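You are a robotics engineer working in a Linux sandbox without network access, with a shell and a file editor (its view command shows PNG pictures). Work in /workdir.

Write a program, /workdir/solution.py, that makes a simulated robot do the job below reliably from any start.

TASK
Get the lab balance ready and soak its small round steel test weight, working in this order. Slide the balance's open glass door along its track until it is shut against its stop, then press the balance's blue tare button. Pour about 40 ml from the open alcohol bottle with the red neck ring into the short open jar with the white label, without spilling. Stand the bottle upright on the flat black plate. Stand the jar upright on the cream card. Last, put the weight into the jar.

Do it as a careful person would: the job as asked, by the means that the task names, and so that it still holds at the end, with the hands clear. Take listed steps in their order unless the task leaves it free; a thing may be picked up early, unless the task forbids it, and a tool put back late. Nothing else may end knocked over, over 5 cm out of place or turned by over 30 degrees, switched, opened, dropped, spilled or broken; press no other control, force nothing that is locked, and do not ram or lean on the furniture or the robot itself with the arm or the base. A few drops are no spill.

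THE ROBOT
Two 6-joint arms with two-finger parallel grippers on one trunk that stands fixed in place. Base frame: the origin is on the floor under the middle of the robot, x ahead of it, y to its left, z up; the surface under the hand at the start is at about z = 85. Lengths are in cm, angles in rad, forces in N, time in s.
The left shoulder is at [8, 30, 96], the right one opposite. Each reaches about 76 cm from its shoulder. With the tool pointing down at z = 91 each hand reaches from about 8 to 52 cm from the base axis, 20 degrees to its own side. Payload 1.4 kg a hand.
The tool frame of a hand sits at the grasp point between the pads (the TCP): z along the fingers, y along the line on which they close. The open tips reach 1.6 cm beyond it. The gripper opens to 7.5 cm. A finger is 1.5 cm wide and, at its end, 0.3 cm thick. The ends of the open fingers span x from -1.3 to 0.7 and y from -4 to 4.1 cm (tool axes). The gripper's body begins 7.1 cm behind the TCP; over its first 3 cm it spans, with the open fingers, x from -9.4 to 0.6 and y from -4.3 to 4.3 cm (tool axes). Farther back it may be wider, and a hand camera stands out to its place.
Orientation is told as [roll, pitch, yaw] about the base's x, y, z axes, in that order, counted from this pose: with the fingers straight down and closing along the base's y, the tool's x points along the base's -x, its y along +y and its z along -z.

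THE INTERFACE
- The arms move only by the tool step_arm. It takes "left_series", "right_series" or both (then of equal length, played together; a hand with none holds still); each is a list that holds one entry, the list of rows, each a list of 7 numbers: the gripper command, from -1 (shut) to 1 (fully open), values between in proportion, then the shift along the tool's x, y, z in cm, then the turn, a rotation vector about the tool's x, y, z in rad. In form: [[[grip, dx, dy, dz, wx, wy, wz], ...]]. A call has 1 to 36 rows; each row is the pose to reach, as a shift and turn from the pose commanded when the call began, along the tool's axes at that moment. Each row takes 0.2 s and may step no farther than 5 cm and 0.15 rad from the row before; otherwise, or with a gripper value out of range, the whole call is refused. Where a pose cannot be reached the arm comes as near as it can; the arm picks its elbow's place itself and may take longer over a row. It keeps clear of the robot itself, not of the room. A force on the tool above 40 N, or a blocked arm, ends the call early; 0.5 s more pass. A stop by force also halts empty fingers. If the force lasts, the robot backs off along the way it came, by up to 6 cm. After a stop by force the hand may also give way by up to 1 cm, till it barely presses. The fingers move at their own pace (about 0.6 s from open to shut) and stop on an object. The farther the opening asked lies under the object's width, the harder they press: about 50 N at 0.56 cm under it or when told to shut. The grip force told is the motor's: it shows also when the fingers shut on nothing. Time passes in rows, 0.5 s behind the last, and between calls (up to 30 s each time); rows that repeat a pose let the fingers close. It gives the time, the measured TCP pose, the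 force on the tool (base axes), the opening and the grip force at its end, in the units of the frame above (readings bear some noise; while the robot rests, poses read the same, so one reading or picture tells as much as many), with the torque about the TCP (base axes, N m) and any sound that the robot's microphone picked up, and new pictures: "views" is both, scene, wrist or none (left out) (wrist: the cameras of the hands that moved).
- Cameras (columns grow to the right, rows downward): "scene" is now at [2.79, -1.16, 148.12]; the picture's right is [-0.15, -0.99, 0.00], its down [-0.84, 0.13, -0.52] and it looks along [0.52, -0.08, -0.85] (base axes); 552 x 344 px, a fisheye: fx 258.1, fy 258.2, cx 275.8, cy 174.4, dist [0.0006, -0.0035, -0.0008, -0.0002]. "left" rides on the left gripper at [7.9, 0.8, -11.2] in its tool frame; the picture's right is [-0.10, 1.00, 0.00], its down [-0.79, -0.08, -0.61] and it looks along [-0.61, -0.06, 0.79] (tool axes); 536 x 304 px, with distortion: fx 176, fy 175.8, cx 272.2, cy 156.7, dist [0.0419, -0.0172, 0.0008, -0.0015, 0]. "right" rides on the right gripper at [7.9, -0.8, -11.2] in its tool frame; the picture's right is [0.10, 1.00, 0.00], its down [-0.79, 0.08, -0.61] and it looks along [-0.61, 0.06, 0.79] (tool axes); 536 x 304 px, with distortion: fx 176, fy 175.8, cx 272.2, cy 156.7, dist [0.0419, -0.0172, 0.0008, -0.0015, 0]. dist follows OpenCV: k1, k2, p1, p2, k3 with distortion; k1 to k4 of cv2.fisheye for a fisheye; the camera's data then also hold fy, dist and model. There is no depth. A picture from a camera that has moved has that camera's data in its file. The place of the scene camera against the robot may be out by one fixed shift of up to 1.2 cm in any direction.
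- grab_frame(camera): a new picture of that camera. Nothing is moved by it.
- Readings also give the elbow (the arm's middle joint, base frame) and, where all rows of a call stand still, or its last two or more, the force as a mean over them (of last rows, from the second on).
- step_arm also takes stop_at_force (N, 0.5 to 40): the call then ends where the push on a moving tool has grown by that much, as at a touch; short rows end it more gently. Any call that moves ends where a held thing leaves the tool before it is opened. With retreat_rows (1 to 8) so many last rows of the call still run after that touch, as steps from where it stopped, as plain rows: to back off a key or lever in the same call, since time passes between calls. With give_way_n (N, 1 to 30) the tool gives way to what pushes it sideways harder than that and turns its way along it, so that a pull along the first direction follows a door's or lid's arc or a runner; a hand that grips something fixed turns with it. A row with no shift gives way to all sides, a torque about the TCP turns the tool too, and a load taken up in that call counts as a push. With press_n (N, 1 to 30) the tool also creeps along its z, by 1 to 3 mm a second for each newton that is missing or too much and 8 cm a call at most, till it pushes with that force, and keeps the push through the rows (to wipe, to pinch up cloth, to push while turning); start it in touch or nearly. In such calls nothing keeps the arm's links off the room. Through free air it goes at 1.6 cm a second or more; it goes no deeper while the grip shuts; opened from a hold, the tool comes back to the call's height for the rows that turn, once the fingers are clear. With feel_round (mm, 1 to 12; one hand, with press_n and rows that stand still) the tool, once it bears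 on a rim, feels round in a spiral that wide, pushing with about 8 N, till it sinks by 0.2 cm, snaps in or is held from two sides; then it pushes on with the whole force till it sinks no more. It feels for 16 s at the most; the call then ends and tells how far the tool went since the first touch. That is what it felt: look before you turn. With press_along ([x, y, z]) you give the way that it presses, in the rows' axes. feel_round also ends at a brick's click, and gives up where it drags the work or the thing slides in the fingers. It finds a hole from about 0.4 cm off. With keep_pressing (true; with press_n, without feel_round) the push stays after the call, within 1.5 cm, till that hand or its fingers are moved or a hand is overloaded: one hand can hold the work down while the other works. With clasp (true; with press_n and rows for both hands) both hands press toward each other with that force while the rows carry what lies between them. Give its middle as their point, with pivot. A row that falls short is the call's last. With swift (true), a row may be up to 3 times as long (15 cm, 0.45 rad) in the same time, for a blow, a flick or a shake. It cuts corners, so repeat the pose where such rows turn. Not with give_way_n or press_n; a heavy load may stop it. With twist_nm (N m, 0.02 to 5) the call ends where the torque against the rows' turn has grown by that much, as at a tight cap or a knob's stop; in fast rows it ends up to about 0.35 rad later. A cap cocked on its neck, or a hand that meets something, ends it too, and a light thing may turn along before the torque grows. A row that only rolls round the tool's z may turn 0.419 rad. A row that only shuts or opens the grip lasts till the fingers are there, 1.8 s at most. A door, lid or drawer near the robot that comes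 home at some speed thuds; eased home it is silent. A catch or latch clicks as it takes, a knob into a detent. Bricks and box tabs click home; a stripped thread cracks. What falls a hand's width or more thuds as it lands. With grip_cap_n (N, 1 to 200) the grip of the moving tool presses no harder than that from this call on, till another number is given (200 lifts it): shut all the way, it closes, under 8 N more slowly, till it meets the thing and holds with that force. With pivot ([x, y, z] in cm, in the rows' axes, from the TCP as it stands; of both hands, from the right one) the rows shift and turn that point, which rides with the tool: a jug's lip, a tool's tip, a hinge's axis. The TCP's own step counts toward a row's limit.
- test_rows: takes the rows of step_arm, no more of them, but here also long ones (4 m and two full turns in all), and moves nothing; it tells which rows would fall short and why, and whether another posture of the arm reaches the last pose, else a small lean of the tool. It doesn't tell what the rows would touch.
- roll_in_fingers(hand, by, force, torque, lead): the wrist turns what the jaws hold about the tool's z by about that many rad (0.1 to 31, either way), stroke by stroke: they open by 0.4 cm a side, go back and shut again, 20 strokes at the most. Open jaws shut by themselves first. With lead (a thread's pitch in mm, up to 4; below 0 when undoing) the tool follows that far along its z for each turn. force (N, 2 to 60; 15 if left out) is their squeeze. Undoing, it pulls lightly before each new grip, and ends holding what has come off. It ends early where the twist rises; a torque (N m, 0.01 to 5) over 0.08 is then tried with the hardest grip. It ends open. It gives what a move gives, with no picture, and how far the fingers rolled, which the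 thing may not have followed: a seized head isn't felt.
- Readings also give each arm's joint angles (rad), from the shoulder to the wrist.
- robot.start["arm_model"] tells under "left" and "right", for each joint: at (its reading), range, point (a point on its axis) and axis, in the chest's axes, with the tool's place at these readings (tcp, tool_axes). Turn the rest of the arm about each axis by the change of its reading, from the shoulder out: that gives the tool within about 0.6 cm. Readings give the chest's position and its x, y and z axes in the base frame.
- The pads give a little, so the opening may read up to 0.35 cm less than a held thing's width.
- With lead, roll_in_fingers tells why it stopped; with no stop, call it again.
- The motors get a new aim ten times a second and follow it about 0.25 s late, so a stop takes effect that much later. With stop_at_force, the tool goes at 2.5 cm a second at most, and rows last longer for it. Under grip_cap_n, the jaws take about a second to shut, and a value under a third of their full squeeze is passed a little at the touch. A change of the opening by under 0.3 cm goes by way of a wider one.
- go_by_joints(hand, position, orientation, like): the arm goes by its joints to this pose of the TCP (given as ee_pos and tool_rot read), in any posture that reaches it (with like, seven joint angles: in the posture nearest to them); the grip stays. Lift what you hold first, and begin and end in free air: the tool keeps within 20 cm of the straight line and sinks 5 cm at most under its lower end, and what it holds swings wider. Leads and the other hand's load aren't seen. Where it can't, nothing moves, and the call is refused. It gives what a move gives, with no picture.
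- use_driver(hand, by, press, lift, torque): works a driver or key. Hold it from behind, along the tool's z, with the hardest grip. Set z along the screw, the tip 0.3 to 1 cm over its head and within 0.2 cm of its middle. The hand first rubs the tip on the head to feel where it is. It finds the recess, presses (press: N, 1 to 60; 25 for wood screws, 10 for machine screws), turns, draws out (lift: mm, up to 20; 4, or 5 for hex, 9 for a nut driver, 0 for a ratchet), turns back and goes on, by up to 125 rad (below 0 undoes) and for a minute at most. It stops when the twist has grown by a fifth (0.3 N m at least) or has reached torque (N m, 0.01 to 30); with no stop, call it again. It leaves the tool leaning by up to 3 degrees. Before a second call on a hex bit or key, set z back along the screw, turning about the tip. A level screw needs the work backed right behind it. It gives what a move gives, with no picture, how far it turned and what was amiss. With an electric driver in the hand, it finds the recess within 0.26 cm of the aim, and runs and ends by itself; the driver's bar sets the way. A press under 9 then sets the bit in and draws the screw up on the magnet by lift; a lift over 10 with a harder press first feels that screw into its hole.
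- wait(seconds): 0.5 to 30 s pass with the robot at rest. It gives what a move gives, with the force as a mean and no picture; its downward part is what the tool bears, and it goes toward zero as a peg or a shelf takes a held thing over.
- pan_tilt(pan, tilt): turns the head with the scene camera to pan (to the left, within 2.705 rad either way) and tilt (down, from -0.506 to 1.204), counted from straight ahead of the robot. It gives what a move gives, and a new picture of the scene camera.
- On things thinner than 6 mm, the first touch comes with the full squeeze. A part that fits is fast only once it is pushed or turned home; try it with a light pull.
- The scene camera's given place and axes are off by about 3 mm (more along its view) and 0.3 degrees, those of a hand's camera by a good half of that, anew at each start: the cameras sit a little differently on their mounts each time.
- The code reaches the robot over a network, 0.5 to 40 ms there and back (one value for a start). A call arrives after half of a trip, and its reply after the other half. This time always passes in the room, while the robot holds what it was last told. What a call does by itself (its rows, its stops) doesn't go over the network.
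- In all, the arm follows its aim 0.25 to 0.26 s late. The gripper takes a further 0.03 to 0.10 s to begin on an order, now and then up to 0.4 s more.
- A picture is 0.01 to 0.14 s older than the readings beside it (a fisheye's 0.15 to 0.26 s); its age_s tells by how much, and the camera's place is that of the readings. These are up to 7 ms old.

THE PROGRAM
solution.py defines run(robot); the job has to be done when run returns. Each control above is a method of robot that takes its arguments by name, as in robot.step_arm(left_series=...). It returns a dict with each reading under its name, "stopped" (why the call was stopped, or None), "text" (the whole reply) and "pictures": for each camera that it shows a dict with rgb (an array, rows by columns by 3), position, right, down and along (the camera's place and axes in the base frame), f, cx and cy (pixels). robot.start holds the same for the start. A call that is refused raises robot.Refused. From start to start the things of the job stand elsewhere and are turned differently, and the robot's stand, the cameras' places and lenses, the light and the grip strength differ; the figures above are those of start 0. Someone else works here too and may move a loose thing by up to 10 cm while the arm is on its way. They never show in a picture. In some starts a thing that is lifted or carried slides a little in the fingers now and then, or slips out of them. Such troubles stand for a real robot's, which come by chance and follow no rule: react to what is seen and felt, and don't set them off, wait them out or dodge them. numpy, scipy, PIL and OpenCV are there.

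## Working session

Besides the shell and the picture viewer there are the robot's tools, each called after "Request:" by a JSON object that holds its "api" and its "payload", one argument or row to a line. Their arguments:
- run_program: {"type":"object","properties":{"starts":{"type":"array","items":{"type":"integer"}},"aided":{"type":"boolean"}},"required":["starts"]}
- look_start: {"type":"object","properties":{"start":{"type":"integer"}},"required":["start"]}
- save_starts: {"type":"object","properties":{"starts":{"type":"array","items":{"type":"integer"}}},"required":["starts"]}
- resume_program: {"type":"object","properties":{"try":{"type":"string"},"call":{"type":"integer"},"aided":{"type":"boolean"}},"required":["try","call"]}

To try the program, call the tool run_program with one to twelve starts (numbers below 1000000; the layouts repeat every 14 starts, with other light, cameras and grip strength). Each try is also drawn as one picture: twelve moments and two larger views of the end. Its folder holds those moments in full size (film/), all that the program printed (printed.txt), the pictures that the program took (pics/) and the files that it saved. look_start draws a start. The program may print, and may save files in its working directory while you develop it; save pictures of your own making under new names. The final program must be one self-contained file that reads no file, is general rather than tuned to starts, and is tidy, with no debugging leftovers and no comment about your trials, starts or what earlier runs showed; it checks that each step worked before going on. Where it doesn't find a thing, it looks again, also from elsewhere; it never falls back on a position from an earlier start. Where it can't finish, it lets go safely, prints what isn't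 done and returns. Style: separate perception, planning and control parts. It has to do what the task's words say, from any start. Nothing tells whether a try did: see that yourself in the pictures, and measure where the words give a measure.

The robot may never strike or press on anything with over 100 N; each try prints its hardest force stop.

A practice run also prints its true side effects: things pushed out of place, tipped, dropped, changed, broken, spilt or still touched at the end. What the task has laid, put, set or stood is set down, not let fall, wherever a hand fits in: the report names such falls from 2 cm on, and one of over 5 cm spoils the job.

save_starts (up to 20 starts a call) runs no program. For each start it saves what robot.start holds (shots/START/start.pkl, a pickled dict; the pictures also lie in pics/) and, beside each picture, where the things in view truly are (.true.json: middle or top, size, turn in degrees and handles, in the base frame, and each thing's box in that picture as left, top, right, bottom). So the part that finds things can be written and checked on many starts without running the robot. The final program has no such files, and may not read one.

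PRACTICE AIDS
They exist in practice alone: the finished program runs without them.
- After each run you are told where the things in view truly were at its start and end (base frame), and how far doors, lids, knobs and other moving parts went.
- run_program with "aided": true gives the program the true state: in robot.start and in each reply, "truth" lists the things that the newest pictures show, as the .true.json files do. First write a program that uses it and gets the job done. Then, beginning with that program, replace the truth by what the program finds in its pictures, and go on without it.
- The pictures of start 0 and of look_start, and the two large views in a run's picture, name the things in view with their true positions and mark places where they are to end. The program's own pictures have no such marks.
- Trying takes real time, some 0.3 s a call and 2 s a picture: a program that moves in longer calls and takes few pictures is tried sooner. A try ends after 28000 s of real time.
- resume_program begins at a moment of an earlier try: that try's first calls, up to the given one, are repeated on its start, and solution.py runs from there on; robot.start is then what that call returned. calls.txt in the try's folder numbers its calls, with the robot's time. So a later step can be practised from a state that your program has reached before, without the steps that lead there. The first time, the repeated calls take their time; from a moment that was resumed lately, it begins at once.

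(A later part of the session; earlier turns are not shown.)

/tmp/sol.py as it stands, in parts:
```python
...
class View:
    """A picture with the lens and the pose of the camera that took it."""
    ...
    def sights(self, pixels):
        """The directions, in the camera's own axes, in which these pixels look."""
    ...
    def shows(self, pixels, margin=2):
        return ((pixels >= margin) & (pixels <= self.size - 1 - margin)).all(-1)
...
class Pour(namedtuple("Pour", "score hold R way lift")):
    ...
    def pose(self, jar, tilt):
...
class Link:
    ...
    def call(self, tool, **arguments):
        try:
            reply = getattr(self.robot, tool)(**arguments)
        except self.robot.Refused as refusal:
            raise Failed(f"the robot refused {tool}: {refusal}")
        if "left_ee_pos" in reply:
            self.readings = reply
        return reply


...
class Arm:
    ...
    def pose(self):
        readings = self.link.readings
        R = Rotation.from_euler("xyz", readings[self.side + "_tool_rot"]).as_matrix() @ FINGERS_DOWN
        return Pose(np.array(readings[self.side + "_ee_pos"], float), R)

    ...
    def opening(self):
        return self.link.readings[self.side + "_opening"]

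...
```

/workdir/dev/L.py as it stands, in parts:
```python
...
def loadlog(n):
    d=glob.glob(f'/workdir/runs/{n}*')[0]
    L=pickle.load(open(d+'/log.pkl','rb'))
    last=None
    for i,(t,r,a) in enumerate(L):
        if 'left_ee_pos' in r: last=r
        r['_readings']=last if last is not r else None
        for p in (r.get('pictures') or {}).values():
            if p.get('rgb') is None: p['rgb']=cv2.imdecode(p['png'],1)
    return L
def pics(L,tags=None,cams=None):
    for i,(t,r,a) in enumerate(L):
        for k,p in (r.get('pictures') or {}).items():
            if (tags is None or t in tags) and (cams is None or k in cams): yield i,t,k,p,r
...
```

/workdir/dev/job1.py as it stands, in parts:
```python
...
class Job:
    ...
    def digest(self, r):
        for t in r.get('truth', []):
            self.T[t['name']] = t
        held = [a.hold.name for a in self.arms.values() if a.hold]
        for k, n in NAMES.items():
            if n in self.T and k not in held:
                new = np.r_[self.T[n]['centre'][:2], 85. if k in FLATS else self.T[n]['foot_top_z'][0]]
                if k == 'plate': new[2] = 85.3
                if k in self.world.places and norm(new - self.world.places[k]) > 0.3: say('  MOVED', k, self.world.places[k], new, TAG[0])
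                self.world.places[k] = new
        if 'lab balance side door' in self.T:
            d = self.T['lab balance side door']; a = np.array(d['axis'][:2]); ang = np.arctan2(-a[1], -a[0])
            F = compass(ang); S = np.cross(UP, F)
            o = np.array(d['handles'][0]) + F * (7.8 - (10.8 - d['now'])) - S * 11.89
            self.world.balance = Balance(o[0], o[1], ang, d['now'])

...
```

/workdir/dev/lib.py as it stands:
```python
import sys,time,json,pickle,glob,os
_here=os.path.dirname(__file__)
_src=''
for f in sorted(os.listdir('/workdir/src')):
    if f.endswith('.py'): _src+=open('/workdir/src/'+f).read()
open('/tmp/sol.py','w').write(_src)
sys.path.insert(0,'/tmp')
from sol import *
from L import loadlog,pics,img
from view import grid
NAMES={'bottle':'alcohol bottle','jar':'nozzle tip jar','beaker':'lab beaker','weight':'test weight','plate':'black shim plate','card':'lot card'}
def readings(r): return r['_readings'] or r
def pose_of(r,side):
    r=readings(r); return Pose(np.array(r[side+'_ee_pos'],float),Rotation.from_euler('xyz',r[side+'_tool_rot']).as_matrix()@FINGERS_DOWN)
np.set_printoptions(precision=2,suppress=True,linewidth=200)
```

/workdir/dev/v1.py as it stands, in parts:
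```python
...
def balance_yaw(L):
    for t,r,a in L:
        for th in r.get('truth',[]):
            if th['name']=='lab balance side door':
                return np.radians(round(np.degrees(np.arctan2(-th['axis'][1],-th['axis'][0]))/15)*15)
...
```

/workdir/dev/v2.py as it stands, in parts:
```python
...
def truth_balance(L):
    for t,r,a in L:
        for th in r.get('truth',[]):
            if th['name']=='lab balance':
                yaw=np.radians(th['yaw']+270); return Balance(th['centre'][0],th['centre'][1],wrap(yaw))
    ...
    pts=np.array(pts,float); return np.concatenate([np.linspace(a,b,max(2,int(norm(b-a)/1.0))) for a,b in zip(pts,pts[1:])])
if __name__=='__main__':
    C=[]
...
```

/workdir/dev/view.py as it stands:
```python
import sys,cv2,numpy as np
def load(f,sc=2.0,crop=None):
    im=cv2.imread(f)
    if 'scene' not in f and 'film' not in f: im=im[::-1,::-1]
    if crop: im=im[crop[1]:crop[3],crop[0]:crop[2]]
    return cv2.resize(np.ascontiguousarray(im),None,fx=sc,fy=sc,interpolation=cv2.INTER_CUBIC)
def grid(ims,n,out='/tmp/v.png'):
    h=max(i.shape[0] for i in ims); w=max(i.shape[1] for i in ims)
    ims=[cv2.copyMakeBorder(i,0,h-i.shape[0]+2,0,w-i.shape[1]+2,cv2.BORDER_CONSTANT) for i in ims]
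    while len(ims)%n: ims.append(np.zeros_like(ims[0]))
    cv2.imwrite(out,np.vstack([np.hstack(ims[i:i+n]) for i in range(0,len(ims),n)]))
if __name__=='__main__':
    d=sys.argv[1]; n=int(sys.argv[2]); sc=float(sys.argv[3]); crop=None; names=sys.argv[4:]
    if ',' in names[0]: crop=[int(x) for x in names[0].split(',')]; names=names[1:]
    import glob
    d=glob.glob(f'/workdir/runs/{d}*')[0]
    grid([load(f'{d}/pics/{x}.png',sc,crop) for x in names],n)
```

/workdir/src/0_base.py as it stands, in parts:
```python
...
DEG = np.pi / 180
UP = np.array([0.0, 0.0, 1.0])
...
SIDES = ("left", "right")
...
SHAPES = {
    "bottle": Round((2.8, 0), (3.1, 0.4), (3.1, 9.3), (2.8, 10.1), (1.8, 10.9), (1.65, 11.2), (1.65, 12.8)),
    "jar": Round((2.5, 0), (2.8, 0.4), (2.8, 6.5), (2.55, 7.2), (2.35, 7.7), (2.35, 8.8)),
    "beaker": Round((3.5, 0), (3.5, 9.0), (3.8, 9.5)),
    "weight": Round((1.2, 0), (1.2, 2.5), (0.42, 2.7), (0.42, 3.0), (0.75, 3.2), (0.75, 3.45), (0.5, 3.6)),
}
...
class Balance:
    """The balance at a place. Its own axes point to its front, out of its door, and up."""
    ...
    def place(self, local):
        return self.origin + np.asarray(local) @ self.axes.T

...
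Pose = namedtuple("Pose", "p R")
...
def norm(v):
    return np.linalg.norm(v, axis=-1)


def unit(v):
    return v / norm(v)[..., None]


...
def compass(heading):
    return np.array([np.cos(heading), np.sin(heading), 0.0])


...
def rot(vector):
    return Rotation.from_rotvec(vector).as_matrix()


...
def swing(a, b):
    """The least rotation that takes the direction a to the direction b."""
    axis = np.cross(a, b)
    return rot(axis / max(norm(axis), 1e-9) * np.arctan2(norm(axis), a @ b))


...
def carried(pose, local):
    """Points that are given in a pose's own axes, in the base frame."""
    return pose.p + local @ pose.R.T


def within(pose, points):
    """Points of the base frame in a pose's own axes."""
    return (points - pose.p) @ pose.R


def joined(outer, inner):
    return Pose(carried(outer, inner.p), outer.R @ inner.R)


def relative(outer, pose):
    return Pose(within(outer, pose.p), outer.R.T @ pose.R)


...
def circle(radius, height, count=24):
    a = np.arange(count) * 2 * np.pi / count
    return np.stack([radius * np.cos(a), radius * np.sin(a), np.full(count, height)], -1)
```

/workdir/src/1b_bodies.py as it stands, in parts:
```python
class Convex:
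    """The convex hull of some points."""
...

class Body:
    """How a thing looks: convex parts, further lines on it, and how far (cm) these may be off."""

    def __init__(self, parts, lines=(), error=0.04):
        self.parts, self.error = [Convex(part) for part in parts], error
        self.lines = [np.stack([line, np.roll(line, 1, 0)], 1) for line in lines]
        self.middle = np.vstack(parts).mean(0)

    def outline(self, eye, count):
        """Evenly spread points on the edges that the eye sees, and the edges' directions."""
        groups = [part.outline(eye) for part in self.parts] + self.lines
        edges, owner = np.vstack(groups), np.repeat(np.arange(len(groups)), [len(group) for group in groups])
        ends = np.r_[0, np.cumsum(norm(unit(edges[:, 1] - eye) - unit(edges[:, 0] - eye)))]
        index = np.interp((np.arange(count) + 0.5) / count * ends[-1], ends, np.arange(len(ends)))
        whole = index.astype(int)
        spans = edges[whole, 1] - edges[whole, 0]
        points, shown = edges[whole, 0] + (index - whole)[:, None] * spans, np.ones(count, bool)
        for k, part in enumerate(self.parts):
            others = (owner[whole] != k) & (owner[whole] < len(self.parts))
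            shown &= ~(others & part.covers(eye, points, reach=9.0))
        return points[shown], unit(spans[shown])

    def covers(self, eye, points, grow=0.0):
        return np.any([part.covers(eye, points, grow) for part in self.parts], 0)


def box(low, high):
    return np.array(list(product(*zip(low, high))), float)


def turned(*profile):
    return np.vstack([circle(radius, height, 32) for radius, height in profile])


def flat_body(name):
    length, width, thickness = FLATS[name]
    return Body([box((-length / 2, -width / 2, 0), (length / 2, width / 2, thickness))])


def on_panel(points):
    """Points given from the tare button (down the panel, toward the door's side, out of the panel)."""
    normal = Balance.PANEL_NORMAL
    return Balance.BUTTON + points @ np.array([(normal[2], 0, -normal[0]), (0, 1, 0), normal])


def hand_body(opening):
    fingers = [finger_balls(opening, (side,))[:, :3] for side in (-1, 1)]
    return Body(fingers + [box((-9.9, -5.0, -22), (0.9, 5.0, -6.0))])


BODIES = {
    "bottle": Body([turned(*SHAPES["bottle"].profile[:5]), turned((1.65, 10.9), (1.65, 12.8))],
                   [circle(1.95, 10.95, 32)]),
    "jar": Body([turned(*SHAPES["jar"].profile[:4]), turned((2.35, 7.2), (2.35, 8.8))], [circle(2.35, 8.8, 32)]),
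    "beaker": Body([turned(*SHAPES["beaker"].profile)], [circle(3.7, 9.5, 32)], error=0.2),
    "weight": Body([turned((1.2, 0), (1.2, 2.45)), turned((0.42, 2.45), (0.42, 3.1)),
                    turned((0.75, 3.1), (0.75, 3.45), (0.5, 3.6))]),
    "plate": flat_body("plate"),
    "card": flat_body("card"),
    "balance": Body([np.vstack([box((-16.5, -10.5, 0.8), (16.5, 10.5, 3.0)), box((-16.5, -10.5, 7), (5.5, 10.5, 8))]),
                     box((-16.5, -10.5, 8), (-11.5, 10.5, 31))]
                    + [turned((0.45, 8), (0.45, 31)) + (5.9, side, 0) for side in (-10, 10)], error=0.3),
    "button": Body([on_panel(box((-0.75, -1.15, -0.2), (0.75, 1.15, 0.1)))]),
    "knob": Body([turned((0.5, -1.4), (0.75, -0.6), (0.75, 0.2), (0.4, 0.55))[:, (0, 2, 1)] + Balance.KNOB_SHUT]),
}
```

View /tmp/v.png

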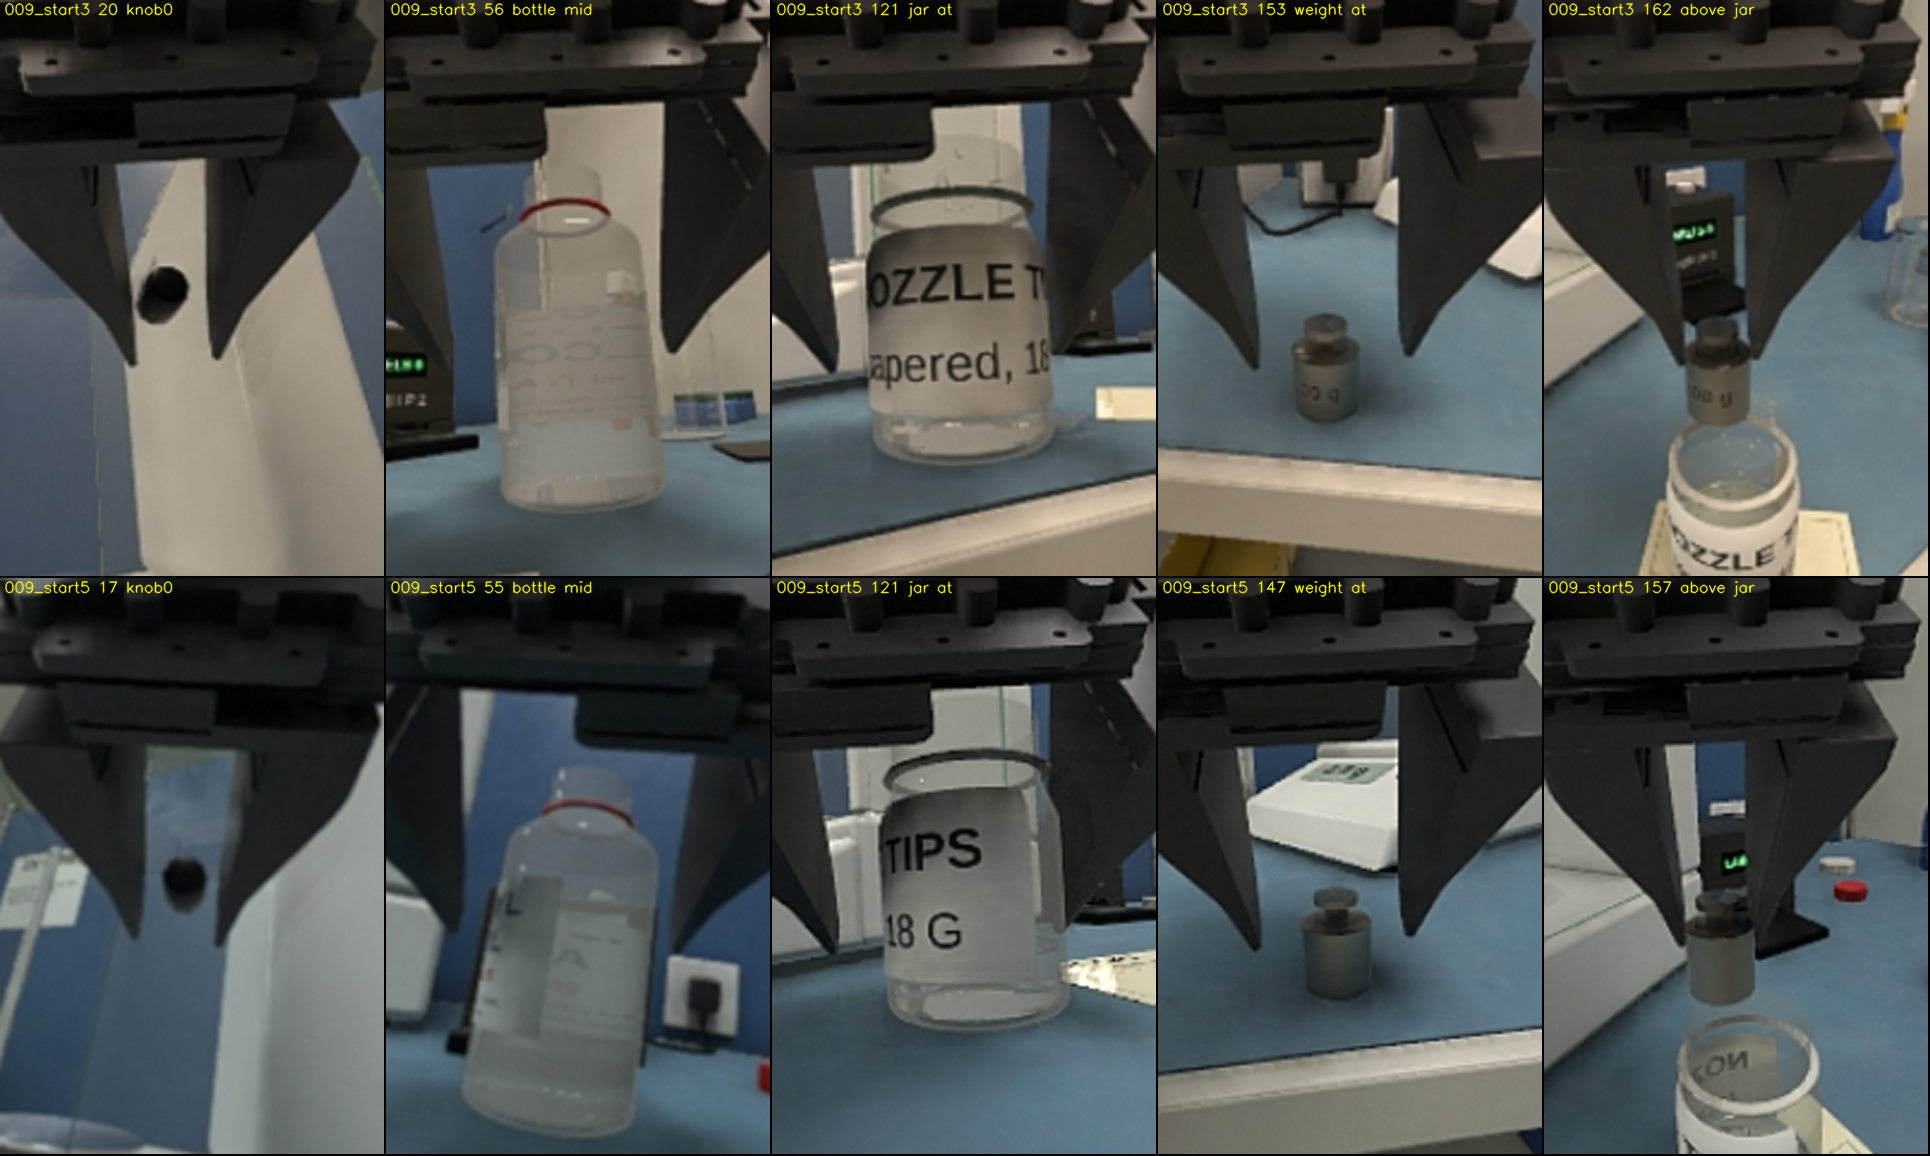

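```bash
cd /workdir; python3 - <<'E'
s=open('/workdir/src/1b_bodies.py').read()
a=s.index('class Body:'); b=s.index('def box(')
s=s[:a]+'''class Body:
    """How a thing looks: convex parts, rings (radius, height, half thickness), and its error in cm."""

    def __init__(self, parts, rings=(), error=0.04):
        self.parts, self.rings, self.error = [Convex(part) for part in parts], rings, error
        corners = np.vstack(parts)
        self.middle = (corners.min(0) + corners.max(0)) / 2
        self.size = norm(corners - self.middle).max()

    def outline(self, eye, count):
        """Evenly spread points on the edges that the eye sees, and the edges' directions."""
        groups = [part.outline(eye) for part in self.parts]
        for radius, height, thickness in self.rings:
            line = circle(radius, height, 32)
            aside = unit(np.cross(np.cross(UP, line), line - eye))
            for offset in {-thickness, thickness}:
                groups.append(np.stack([line + offset * aside, np.roll(line + offset * aside, 1, 0)], 1))
        edges, owner = np.vstack(groups), np.repeat(np.arange(len(groups)), [len(group) for group in groups])
        ends = np.r_[0, np.cumsum(norm(unit(edges[:, 1] - eye) - unit(edges[:, 0] - eye)))]
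        index = np.interp((np.arange(count) + 0.5) / count * ends[-1], ends, np.arange(len(ends)))
        whole = index.astype(int)
        spans = edges[whole, 1] - edges[whole, 0]
        points, shown = edges[whole, 0] + (index - whole)[:, None] * spans, np.ones(count, bool)
        for k, part in enumerate(self.parts):
            others = (owner[whole] != k) & (owner[whole] < len(self.parts))
            shown &= ~(others & part.covers(eye, points, reach=9.0))
        return points[shown], unit(spans[shown])

    def covers(self, eye, points, grow=0.0):
        return np.any([part.covers(eye, points, grow) for part in self.parts], 0)


'''+s[b:]
a=s.index('BODIES = {')
s=s[:a]+'''BODIES = {
    "bottle": Body([turned(*SHAPES["bottle"].profile[:5]), turned((1.65, 10.9), (1.65, 12.8))],
                   [(1.83, 10.95, 0.12)]),
    "jar": Body([turned(*SHAPES["jar"].profile[:4])], [(2.45, 7.4, 0.15), (2.82, 1.3, 0), (2.82, 6.4, 0)]),
    "beaker": Body([turned(*SHAPES["beaker"].profile)], [(3.7, 9.5, 0)], error=0.2),
    "weight": Body([turned((1.2, 0), (1.2, 2.45)), turned((0.42, 2.45), (0.42, 3.1)),
                    turned((0.75, 3.1), (0.75, 3.45), (0.5, 3.6))]),
    "plate": flat_body("plate"),
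    "card": flat_body("card"),
    "balance": Body([np.vstack([box((-16.5, -10.5, 0.8), (16.5, 10.5, 3.0)), box((-16.5, -10.5, 7), (5.5, 10.5, 8))]),
                     box((-16.5, -10.5, 8), (-11.5, 10.5, 31))]
                    + [turned((0.45, 8), (0.45, 31)) + (5.9, side, 0) for side in (-10, 10)], error=0.3),
    "button": Body([on_panel(box((-0.75, -1.15, -0.2), (0.75, 1.15, 0.1)))]),
    "knob": Body([turned((0.7, -1.4), (0.7, 0.5))[:, (0, 2, 1)] + Balance.KNOB_SHUT]),
}
'''
open('/workdir/src/1b_bodies.py','w').write(s)
E
cat > src/1c_edges.py <<'E'


def sample(image, pixels):
    """The image's values at these places, interpolated."""
    flat = np.float32(pixels).reshape(-1, 2)
    padded = np.resize(flat, (-(-len(flat) // 1024), 1024, 2))
    values = cv2.remap(image, padded, None, cv2.INTER_LINEAR, borderMode=cv2.BORDER_REPLICATE)
    return values.reshape((-1,) + image.shape[2:])[:len(flat)].reshape(pixels.shape[:-1] + image.shape[2:])


class Edges:
    """The edges in a picture."""

    DIRECTIONS = 12
    FAINT = 0.02

    def __init__(self, view):
        self.view = view
        smooth = cv2.GaussianBlur(np.float32(view.rgb), (0, 0), 0.7)
        self.tones = np.sqrt(smooth / smooth.mean())
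        self.slopes = [cv2.Scharr(self.tones, cv2.CV_32F, *order) / 32 for order in ((1, 0), (0, 1))]
        self.maps = {}

    def _strength(self, across, along):
        """From 0 to 1: how clear an edge is, from the slopes of the tones across and along it."""
        clear = np.maximum(across - 1.2 * along, 0)
        return clear / (clear + self.FAINT)

    def _map(self, direction):
        """For each pixel, how near it is to an edge that faces this way, less the chance of that."""
        if direction not in self.maps:
            angle = direction * np.pi / self.DIRECTIONS
            c, s = float(np.cos(angle)), float(np.sin(angle))
            across, along = (norm(a * self.slopes[0] + b * self.slopes[1]) for a, b in ((c, s), (-s, c)))
            beside = [cv2.warpAffine(across, np.array([[1, 0, k * c], [0, 1, k * s]]), across.shape[::-1])
                      for k in (-1, 1)]
            crests = self._strength(across, along) * (across >= np.maximum(*beside))
            near = cv2.GaussianBlur(cv2.dilate(crests, np.ones((2, 2), np.uint8)), (0, 0), 0.8)
            self.maps[direction] = near - 0.7 * cv2.blur(near, (11, 11))
        return self.maps[direction]

    def nearness(self, pixels, normals):
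        """How well each of several placings (the first axis of pixels) of an outline lies on edges."""
        directions = np.round(np.arctan2(normals[:, 1], normals[:, 0]) / np.pi * self.DIRECTIONS) % self.DIRECTIONS
        return sum(sample(self._map(k), pixels[:, directions == k] + 0.5).sum(1)
                   for k in np.unique(directions)) / len(normals)

    def beside(self, pixels, normals, reach):
        """For each pixel, how far along its normal the likeliest edge lies, and how clear it is."""
        steps = np.arange(-reach - 0.5, reach + 0.6, 0.5)
        tangents = normals[:, ::-1] * (1, -1)
        line = pixels[:, None] + steps[:, None] * normals[:, None]
        strip = line[:, :, None] + np.array([-1, 0, 1])[:, None] * tangents[:, None, None]
        slopes = np.stack([sample(slope, strip).mean(2) for slope in self.slopes], -1)
        across, along = (norm(np.einsum("nscd,nd->nsc", slopes, axis)) for axis in (normals, tangents))
        before, here, after = across[:, :-2], across[:, 1:-1], across[:, 2:]
        strength = self._strength(across, along)[:, 1:-1] * ((here >= before) & (here > after))
        offsets = steps[1:-1] + 0.25 * (after - before) / np.maximum(2 * here - before - after, 1e-6)
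        best = (strength * np.exp(-(steps[1:-1] / reach) ** 2)).argmax(1)[:, None]
        strength, offsets = (np.take_along_axis(x, best, 1)[:, 0] for x in (strength, offsets))
        return np.where(strength > 0, offsets, 0), strength

    def segments(self):
        """The ends of the straight pieces of edge."""
        grey = np.uint8(np.clip(self.tones.mean(2) ** 2 * 100, 0, 255))
        found = cv2.createLineSegmentDetector(cv2.LSD_REFINE_STD, 1.0, 0.6, 1.0).detect(grey)[0]
        ends = np.zeros((0, 2, 2)) if found is None else found.reshape(-1, 2, 2)
        return ends[(norm(ends[:, 0] - ends[:, 1]) > 12) & self.view.shows(ends.mean(1), 4)]


Match = namedtuple("Match", "pose quality shown information pull")


class OutlineFit:
    """Fits a body's outline to a picture's edges. A move is a turn about the body's middle and a shift."""

    def __init__(self, edges, camera, body, pose, hidden):
        self.edges, self.camera, self.body, self.pose, self.hidden = edges, camera, body, pose, hidden
        self.view, self.middle = edges.view, carried(pose, body.middle)
        self.scale = self.view.focal[0] / norm(self.middle - camera.p)

    def _pixels(self, points):
        return self.view.pixels(within(self.camera, points))

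    def _moved(self, move):
        turn = rot(move[:3])
        return Pose(self.middle + move[3:] + turn @ (self.pose.p - self.middle), turn @ self.pose.R)

    def _outline(self, pose, spacing):
        """The visible points of the outline, their pixels and normals, and the share that is visible."""
        count = int(np.clip(self.scale * self.body.size * (5 + 4 * len(self.body.rings)) / spacing, 40, 600 / spacing))
        points, tangents = self.body.outline(within(pose, self.camera.p), count)
        points, tangents = carried(pose, points), tangents @ pose.R.T
        pixels = self._pixels(points)
        shown = self.view.shows(pixels, 4) & ~self.hidden(points)
        along = unit(self._pixels(points + 0.01 * tangents) - pixels + 1e-9)
        return points[shown], pixels[shown], along[shown, ::-1] * (1, -1), shown.mean()

    def _search(self, covariance):
        """The likeliest of the shifts that the covariance allows."""
        points, _, normals, _ = self._outline(self.pose, 5)
        if len(points) < 10:
            return np.zeros(6)
        frame = swing(UP, unit(self.middle - self.camera.p))
        spread = frame.T @ covariance[3:, 3:] @ frame
        steps = np.array([1, 1, min(norm(self.middle - self.camera.p) / self.body.size, 5)]) * 1.5 / self.scale
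        counts = np.minimum(3 * np.sqrt(np.diag(spread)) / steps, 60).astype(int)
        shifts = np.stack(np.meshgrid(*[np.arange(-n, n + 1) * s for n, s in zip(counts, steps)]), -1).reshape(-1, 3)
        odds = (shifts @ np.linalg.inv(spread + np.diag(steps ** 2) / 9) * shifts).sum(1)
        shifts, odds = shifts[odds < 10] @ frame.T, odds[odds < 10]
        scores = np.concatenate([self.edges.nearness(self._pixels(points + part[:, None]), normals)
                                 for part in np.array_split(shifts, len(shifts) // 3000 + 1)])
        return np.r_[0, 0, 0, shifts[(scores - 0.006 * odds).argmax()]]

    def match(self, covariance):
        """Where the body shows, near its expected pose, and what that tells about the move."""
        move, prior = self._search(covariance), np.linalg.inv(covariance)
        for reach in (3, 3, 2.5, 2, 2, 1.5):
            points, pixels, normals, shown = self._outline(self._moved(move), 2.5)
            if len(points) < 10:
                return Match(self.pose, 0.0, 0.0, None, None)
            offsets, strength = self.edges.beside(pixels, normals, reach)
            gains = np.stack([((self._pixels(points + 0.01 * axis) - pixels) * normals).sum(1) / 0.01
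                              for axis in np.eye(3)], -1)
            gains = np.c_[np.cross(points - self.middle - move[3:], gains), gains]
            noise = 0.6 + 0.5 * self.body.error * self.scale
            weights = strength / (1 + (offsets / reach * 2.5) ** 2) ** 2 / noise ** 2 * min(1, 40 / len(points))
            information = gains.T @ (gains * weights[:, None])
            pull = gains.T @ (weights * offsets) + information @ move
            move = np.linalg.solve(prior + information, pull)
        quality = np.mean(np.minimum(strength * 3, 1) * np.exp(-(offsets / 1.2) ** 2))
        return Match(self._moved(move), quality, shown, information, pull)


def fit_directions(ends, directions, covariance, view, camera):
    """What straight pieces of edge tell about the camera's turn, given directions that lines have.

    The unknowns are the camera's turn and, for each level direction, its turn about the vertical.
    """
    rays, lengths = view.sights(ends) @ camera.R.T, norm(ends[:, 0] - ends[:, 1])
    planes, middles = unit(np.cross(rays[:, 0], rays[:, 1])), unit(rays.sum(1))
    owners = np.r_[-1, np.repeat(np.arange(len(directions)), 2)]
    lines = np.array([UP] + [compass(heading + k * np.pi / 2) for heading in directions for k in (0, 1)])
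    slant = np.sqrt(np.maximum(1 - (lines @ middles.T) ** 2, 0.05))
    misses = lines @ planes.T / slant
    gains = np.cross(planes[None], lines[:, None]) / slant[..., None]
    gains = np.concatenate([gains, -gains[..., 2:] * (owners[:, None, None] == np.arange(len(directions)))], -1)
    noise = np.hypot(0.25 * DEG, 0.35 / lengths)
    sizes, axes = np.linalg.eigh(covariance)
    grid = np.array(list(product(np.linspace(-3, 3, 15), repeat=3)))
    grid = grid[norm(grid) < 3.5]
    moves = grid * np.sqrt(sizes[-3:]) @ axes[:, -3:].T
    wide = np.sqrt(sizes[-1]) * 0.25
    nearest = np.abs(misses + np.einsum("dsk,mk->mds", gains, moves)).min(1)
    scores = np.exp(-0.5 * nearest ** 2 / (noise ** 2 + wide ** 2)) @ np.minimum(lengths, 80)
    move, index = moves[(scores * np.exp(-0.015 * norm(grid) ** 2)).argmax()], np.arange(len(ends))
    for extra in wide * np.array([1.2, 0.8, 0.4, 0.2, 0, 0]):
        line = np.abs(misses + gains @ move).argmin(0)
        gain, miss, spread = gains[line, index], misses[line, index], noise ** 2 + extra ** 2
        weights = 0.5 / spread / (1 + (miss + gain @ move) ** 2 / spread / 2) ** 3
        information, pull = gain.T @ (gain * weights[:, None]), -gain.T @ (weights * miss)
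        move = np.linalg.solve(np.linalg.inv(covariance) + information, pull)
    return information, pull
E
cat > src/1d_belief.py <<'E'


class Belief:
    """A Kalman filter over named groups of unknowns."""

    def __init__(self):
        self.index, self.mean, self.covariance = {}, np.zeros(0), np.zeros((0, 0))

    def __getitem__(self, name):
        return self.mean[self.index[name]]

    def __contains__(self, name):
        return name in self.index

    def spread(self, name):
        return np.sqrt(np.diag(self.covariance)[self.index[name]])

    def reset(self, name, mean, spread):
        """Start a group anew."""
        if name not in self.index:
            self.index[name] = slice(len(self.mean), len(self.mean) + len(spread))
            self.mean, self.covariance = np.pad(self.mean, (0, len(spread))), np.pad(self.covariance, (0, len(spread)))
        self.loosen(name, spread, keep=0.0)
        self.mean[self.index[name]] = mean

    def loosen(self, name, spread, keep=1.0):
        """Let a group have changed by chance; keep is the share of its value that stays."""
        part = self.index[name]
        keep = np.broadcast_to(keep, len(spread))
        self.mean[part] *= keep
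        self.covariance[part] *= keep[:, None]
        self.covariance[:, part] *= keep
        self.covariance[part, part] += np.diag(np.square(spread))

    def gains(self, effects):
        """A matrix from all unknowns to some quantity, from (name, rows of effects) pairs."""
        matrix = np.zeros((len(effects[0][1][0]), len(self.mean)))
        for name, rows in effects:
            matrix[:, self.index[name]] += np.transpose(rows)
        return matrix

    def learn(self, gains, information, pull, doubt):
        """Take in a measurement of gains @ change, with a further error of covariance doubt."""
        covariance = gains @ self.covariance @ gains.T + doubt
        blend = self.covariance @ gains.T @ np.linalg.inv(np.eye(len(pull)) + information @ covariance)
        self.mean = self.mean + blend @ pull
        self.covariance = self.covariance - blend @ information @ gains @ self.covariance
        self.covariance = (self.covariance + self.covariance.T) / 2


# A pose, and for each unknown that it depends on, the motions (turn, shift of the origin) that it causes.
Frame = namedtuple("Frame", "pose effects")


def turns(point, axes):
    return np.c_[axes, np.cross(point, axes)]


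def slides(axes):
    return np.c_[np.zeros_like(axes), axes]
E
cat > dev/g1.py <<'E'
# camera pose from truth-placed things, each picture on its own -> /tmp/cams.pkl
from lib import *
from v2 import truth_balance
RUNS=['008_start0']+['009_start%d'%i for i in (1,2,3,4,5,6,7,8,9,11,12,13)]
def ll(run):
    import L as LL
    d=f'/workdir/runs/{run}'
    L=pickle.load(open(d+'/log.pkl','rb')); last=None
    for i,(t,r,a) in enumerate(L):
        if 'left_ee_pos' in r: last=r
        r['_readings']=last if last is not r else None
        for p in (r.get('pictures') or {}).values():
            if p.get('rgb') is None: p['rgb']=cv2.imdecode(p['png'],1)
    return L
def truth_poses(r,b):
    out={}
    for th in r.get('truth',[]):
        for k,n in NAMES.items():
            if th['name']==n and th['tilt']==0 and abs(th['foot_top_z'][0]-85)<.35:
                out[k]=Pose(np.r_[th['centre'][:2],th['foot_top_z'][0]],rot(UP*th['yaw']*DEG))
        if th['name']=='lab balance side door': out['knob']=Pose(b.place([-th['now'],0,0]),b.axes)
    out['balance']=out['button']=Pose(b.origin,b.axes)
    return out
def overlay(im,view,cam,body,pose,sc,col,hidden=None):
    P,T=body.outline(within(pose,cam.p),int(np.clip(view.focal[0]/norm(carried(pose,body.middle)-cam.p)*body.size*(5+4*len(body.rings))/3,30,300))); P=carried(pose,P)
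    if hidden: P=P[~hidden(P)]
    for q in ((view.pixels(within(cam,P))+.5)*sc-.5)*16:
        if abs(q).max()<1e5: cv2.circle(im,(int(q[0]),int(q[1])),int(10+2*sc),col,-1,cv2.LINE_AA,4)
def big(view,sc): return cv2.resize(view.rgb[...,::-1].copy(),None,fx=sc,fy=sc,interpolation=cv2.INTER_CUBIC)
def cut(im,view,px,sc,w,h):
    c=((px+.5)*sc).astype(int); im=cv2.copyMakeBorder(im,h,h,w,w,cv2.BORDER_CONSTANT)
    c=np.clip(c,0,view.size*sc).astype(int)
    im=im[c[1]+h//2:c[1]+h//2+h,c[0]+w//2:c[0]+w//2+w]
    return np.ascontiguousarray(im if view.fisheye else im[::-1,::-1])
def one(p,k,r,b,name,pose):
    v=View(p); E=Edges(v); tool=pose_of(r,k); hand=hand_body(readings(r)[k+'_opening'])
    eye=within(tool,v.pose.p); ends=E.segments()
    far=within(tool,v.pose.p+30*v.sights(ends.mean(1))@v.pose.R.T)
    ends=ends[~hand.covers(eye,far,0.4)]
    C=np.diag(np.array([3,3,3,.01,.01])*DEG)**2
    I,pl=fit_directions(ends,[b.yaw,b.yaw-30*DEG],C,v,v.pose)
    C=np.linalg.inv(np.linalg.inv(C)+I); w=(C@pl)[:3]
    c=tool.p-8*tool.R[:,2]
    cam=Pose(c+rot(w)@(v.pose.p-c),rot(w)@v.pose.R); tool=joined(cam,relative(v.pose,tool))
    hidden=lambda P: hand.covers(eye,within(tool,P),0.25)
    cov=np.zeros((6,6)); cov[:3,:3]=C[:3,:3]+np.eye(3)*(.1*DEG)**2; cov[3:,3:]=np.eye(3)*.7**2
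    m=OutlineFit(E,cam,BODIES[name],pose,hidden).match(cov)
    return v,cam,m,hidden
if __name__=='__main__':
    name=sys.argv[1]; tags=sys.argv[2].split(','); sc=float(sys.argv[3]); ims=[]
    for run in RUNS[:int(sys.argv[4])]:
        L=ll(run); b=truth_balance(L)
        for i,t,k,p,r in pics(L,tags,SIDES):
            T=truth_poses(r,b)
            if name not in T: continue
            t0=time.time(); v,cam,m,hidden=one(p,k,r,b,name,T[name])
            print(run,i,t,'q %.2f shown %.2f'%(m.quality,m.shown),carried(m.pose,BODIES[name].middle)-carried(T[name],BODIES[name].middle),'%.2f'%(time.time()-t0))
            im=big(v,sc); overlay(im,v,cam,BODIES[name],m.pose,sc,(0,255,0),hidden)
            ims.append(cut(im,v,v.pixels(within(cam,carried(m.pose,BODIES[name].middle))),sc,320,420))
    grid(ims,6)
E
cd dev; python3 g1.py jar "jar mid,above jar" 3 9
```

```text
008_start0 125 jar mid q 0.62 shown 1.00 [ 0.28 -0.4   0.53] 1.73
008_start0 165 above jar q 0.56 shown 1.00 [-0.06 -0.52  0.19] 0.88
009_start1 122 jar mid q 0.58 shown 1.00 [ 1.   -0.4  -0.44] 0.77
009_start1 160 above jar q 0.46 shown 1.00 [ 0.09 -0.86  0.64] 0.41
009_start2 116 jar mid q 0.61 shown 1.00 [ 0.84 -0.5  -0.24] 0.36
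009_start2 158 above jar q 0.60 shown 0.89 [ 0.45 -0.41 -0.17] 0.42
009_start3 119 jar mid q 0.57 shown 1.00 [ 0.16 -0.58  0.62] 1.09
009_start3 162 above jar q 0.56 shown 1.00 [-0.08 -0.6   0.3 ] 0.27
009_start4 122 jar mid q 0.53 shown 1.00 [ 0.71 -0.4   0.22] 0.37
009_start4 164 above jar q 0.56 shown 1.00 [ 0.01 -0.56  0.05] 0.32
009_start5 119 jar mid q 0.63 shown 1.00 [-0.24 -0.74  0.91] 1.25
009_start5 157 above jar q 0.70 shown 0.93 [-0.18 -0.6   0.51] 0.24
009_start6 116 jar mid q 0.72 shown 1.00 [-0.06  0.22  0.7 ] 0.26
009_start6 155 above jar q 0.48 shown 1.00 [0.03 0.2  0.08] 0.25
009_start7 115 jar mid q 0.56 shown 1.00 [-0.31 -0.42  0.31] 0.65
009_start8 111 jar mid q 0.68 shown 1.00 [ 0.9  -0.3  -0.55] 0.31
009_start8 156 above jar q 0.66 shown 0.98 [ 0.31  0.03 -0.57] 0.26
```

View /tmp/v.png

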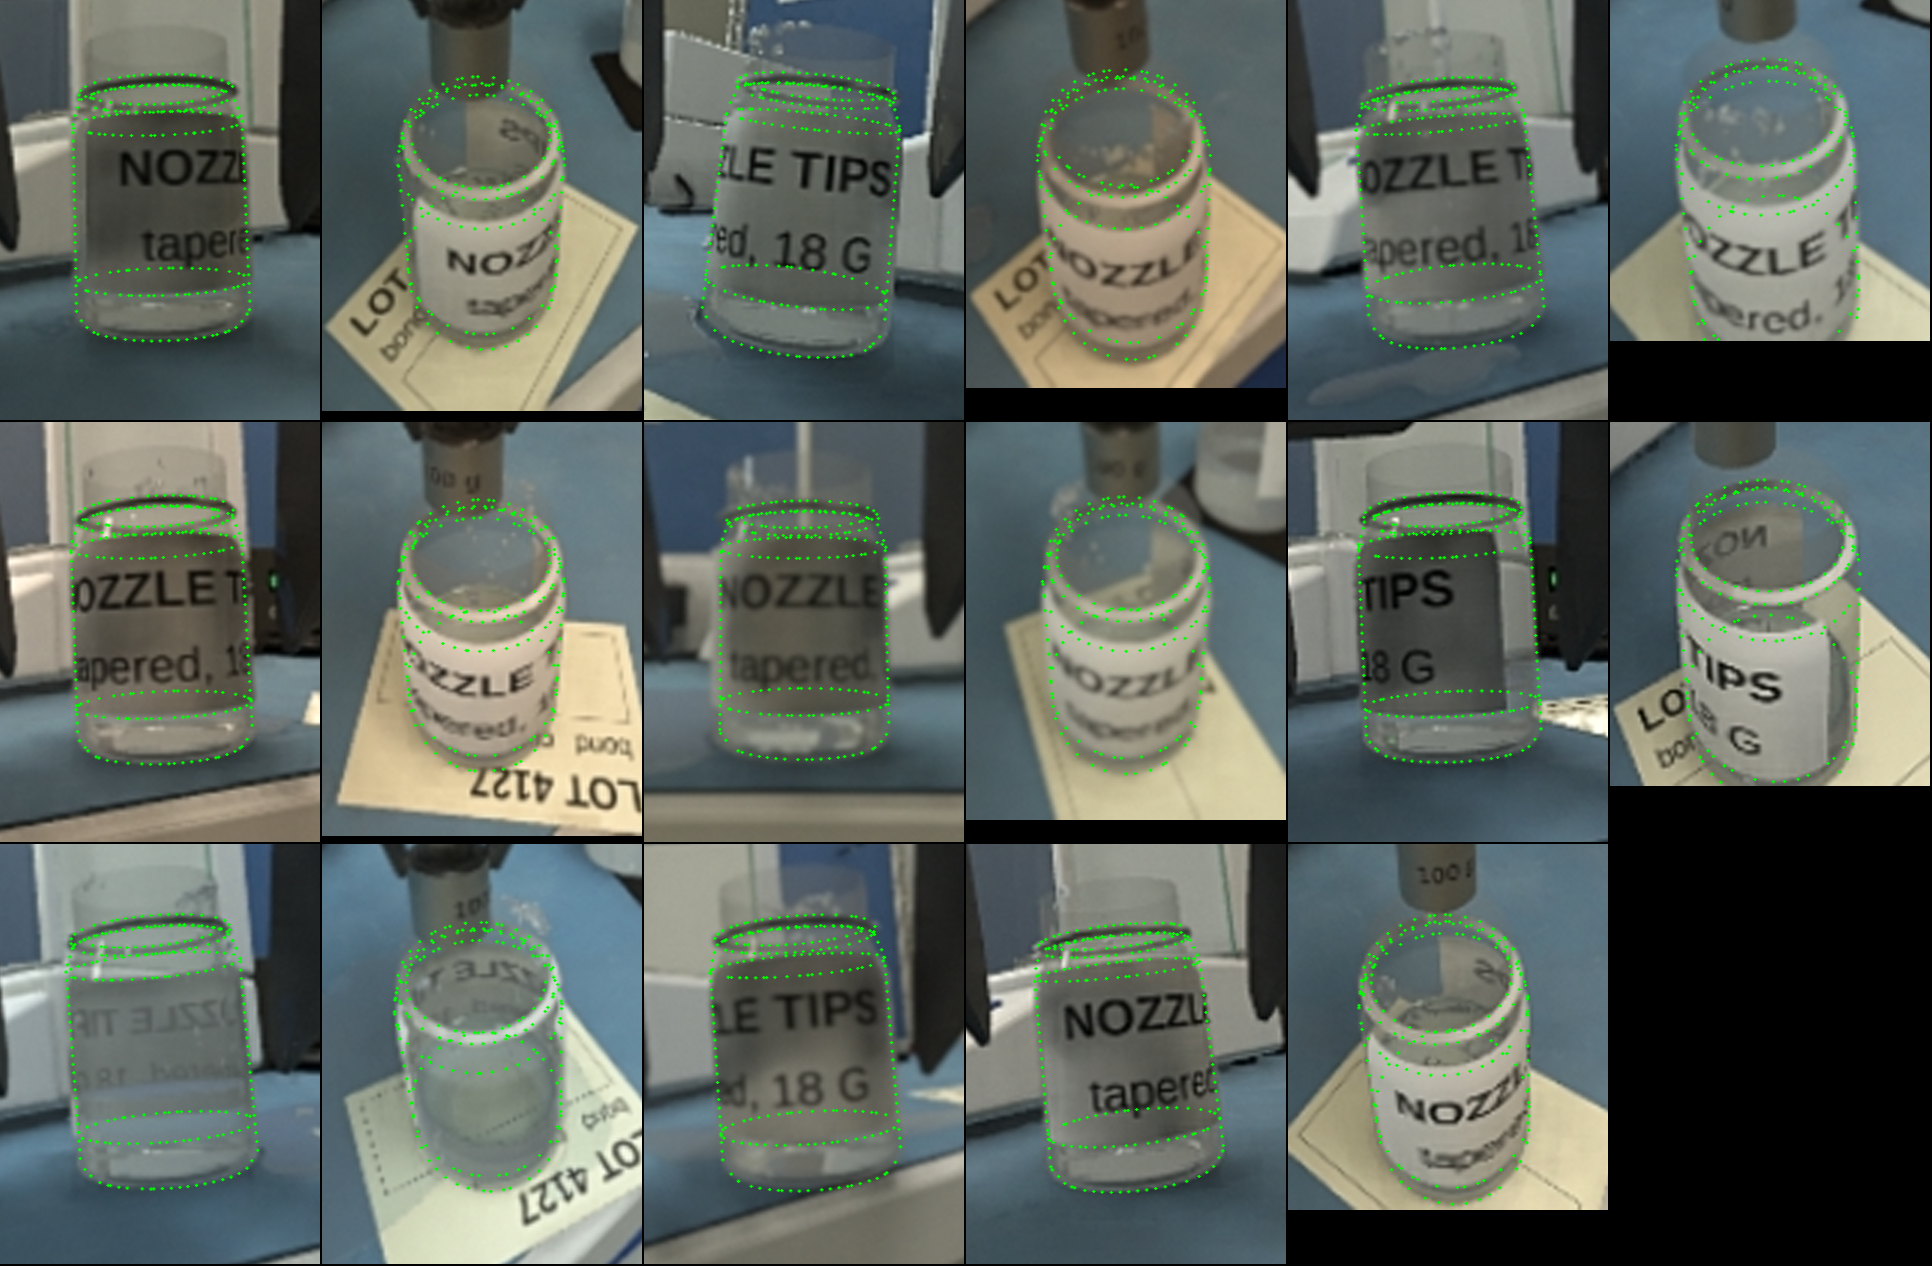

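```bash
cd /workdir/dev; cat > g2.py <<'E'
from g1 import *
import matplotlib
E
python3 -c "import matplotlib; print(matplotlib.__version__)"; cat > g2.py <<'E'
# shape refinement by bundle: alternate pose fit and shape gauss-newton
from g1 import *
def mk(name,x):
    if name=='jar':
        return Body([turned((x[0],0),(2.8,x[1]),(2.8,x[2]),(x[3],7.2))],[(x[4],x[5],x[6]),(x[7],x[8],0),(x[7],x[9],0)])
    if name=='bottle':
        return Body([turned((x[0],0),(3.1,x[1]),(3.1,x[2]),(x[3],10.1),(x[4],10.9)),turned((x[5],10.9),(x[5],12.8))],[(x[6],x[7],x[8])])
    if name=='weight':
        return Body([turned((x[0],0),(1.2,0.15),(1.2,x[1]),(0.9,x[2])),turned((x[3],2.45),(x[3],3.1)),turned((0.5,x[4]),(x[5],x[6]),(x[5],x[7]),(0.5,3.6))])
    if name=='knob':
        return Body([turned((x[0],x[1]),(x[2],x[3]),(x[4],x[3]+0.2))[:, (0, 2, 1)] + Balance.KNOB_SHUT])
    if name=='button':
        return Body([on_panel(box((-x[0],-x[1],x[2]),(x[0],x[1],0.1)))])
X0={'jar':[2.5,.4,6.5,2.55,2.45,7.4,.15,2.82,1.3,6.4],'bottle':[2.8,.4,9.3,2.8,1.8,1.65,1.83,10.95,.12],'weight':[1.15,2.4,2.55,.42,3.05,.75,3.15,3.45]}
TAGS={'jar':['jar near','jar mid','jar at','above jar','tilt0','left card'],'bottle':['bottle near','bottle mid','bottle at','left plate'],'weight':['weight near','weight mid','weight at']}
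name=sys.argv[1]; x=np.array(X0[name]); D=[]
for run in RUNS:
    L=ll(run); b=truth_balance(L)
    for i,t,k,p,r in pics(L,TAGS[name],SIDES):
        T=truth_poses(r,b)
        if name not in T or t=='tilt0': continue
        v,cam,m,hidden=one(p,k,r,b,name,T[name])
        if m.quality>.45: D.append([Edges(v),cam,m.pose,hidden])
    del L
print(len(D))
def pixes(f,body,pose):
    P,T=body.outline(within(pose,f.camera.p),1500); return f._pixels(carried(pose,P))
from scipy.spatial import cKDTree
for it in range(5):
    body=mk(name,x); bodies=[mk(name,x+0.02*e) for e in np.eye(len(x))]; H=np.eye(len(x))/.1**2; g=np.zeros(len(x)); Q=[]
    for d in D:
        E,cam,pose,hidden=d; f=OutlineFit(E,cam,body,pose,hidden)
        m=f.match(np.diag([(.15*DEG)**2]*3+[.05**2]*3)); d[2]=pose=m.pose; Q.append(m.quality)
        P,px,n,_=f._outline(pose,2.5); off,st=E.beside(px,n,2); w=st/(1+(off/.8)**2)**2
        def along(b):
            q=pixes(f,b,pose); j=cKDTree(q).query(px)[1]; return ((q[j]-px)*n).sum(1)
        z=along(body); J=np.stack([np.clip((along(bb)-z)/.02,-30,30) for bb in bodies],-1)
        G=np.stack([((f._pixels(P+0.01*a)-px)*n).sum(1)/.01 for a in np.eye(3)],-1)
        A=np.linalg.solve(G.T@(G*w[:,None])+np.eye(3),G.T@(np.c_[J,off]*w[:,None])); R=np.c_[J,off]-G@A
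        H+=R[:,:-1].T@(R[:,:-1]*w[:,None]); g+=R[:,:-1].T@(R[:,-1]*w); E.maps={}
    x=x+1.5*np.linalg.solve(H,g); print(name,'q %.3f'%np.mean(Q),np.round(x,3).tolist(),flush=True)
E
(python3 g2.py jar > /tmp/j.txt 2>&1 &) ; python3 g2.py bottle; python3 g2.py weight; cat /tmp/j.txt
```

```text
52
bottle q 0.722 [2.76, 0.37, 9.44, 2.745, 1.641, 1.658, 1.821, 10.967, 0.144]
bottle q 0.746 [2.73, 0.355, 9.491, 2.687, 1.616, 1.665, 1.819, 10.981, 0.145]
bottle q 0.754 [2.71, 0.345, 9.519, 2.66, 1.637, 1.669, 1.816, 10.986, 0.145]
bottle q 0.756 [2.694, 0.341, 9.531, 2.656, 1.645, 1.671, 1.816, 10.99, 0.145]
bottle q 0.758 [2.683, 0.339, 9.543, 2.657, 1.649, 1.674, 1.815, 10.995, 0.145]
46
weight q 0.838 [1.179, 2.429, 2.575, 0.391, 3.073, 0.737, 3.213, 3.485]
weight q 0.834 [1.19, 2.424, 2.571, 0.369, 3.1, 0.731, 3.217, 3.471]
weight q 0.833 [1.199, 2.428, 2.592, 0.397, 3.118, 0.737, 3.227, 3.481]
weight q 0.836 [1.201, 2.429, 2.585, 0.392, 3.109, 0.735, 3.242, 3.469]
weight q 0.843 [1.203, 2.433, 2.59, 0.401, 3.128, 0.733, 3.233, 3.472]
59
jar q 0.564 [2.49, 0.404, 6.508, 2.558, 2.451, 7.382, 0.149, 2.813, 1.321, 6.386]
jar q 0.568 [2.488, 0.406, 6.523, 2.55, 2.452, 7.363, 0.15, 2.808, 1.333, 6.373]
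jar q 0.572 [2.496, 0.408, 6.533, 2.53, 2.454, 7.352, 0.147, 2.809, 1.336, 6.361]
jar q 0.571 [2.496, 0.405, 6.548, 2.511, 2.453, 7.345, 0.146, 2.808, 1.337, 6.352]
jar q 0.572 [2.499, 0.408, 6.554, 2.484, 2.452, 7.34, 0.145, 2.808, 1.337, 6.345]Traceback (most recent call last):
  File "<string>", line 1, in <module>
    import matplotlib; print(matplotlib.__version__)
    ^^^^^^^^^^^^^^^^^
ModuleNotFoundError: No module named 'matplotlib'
```

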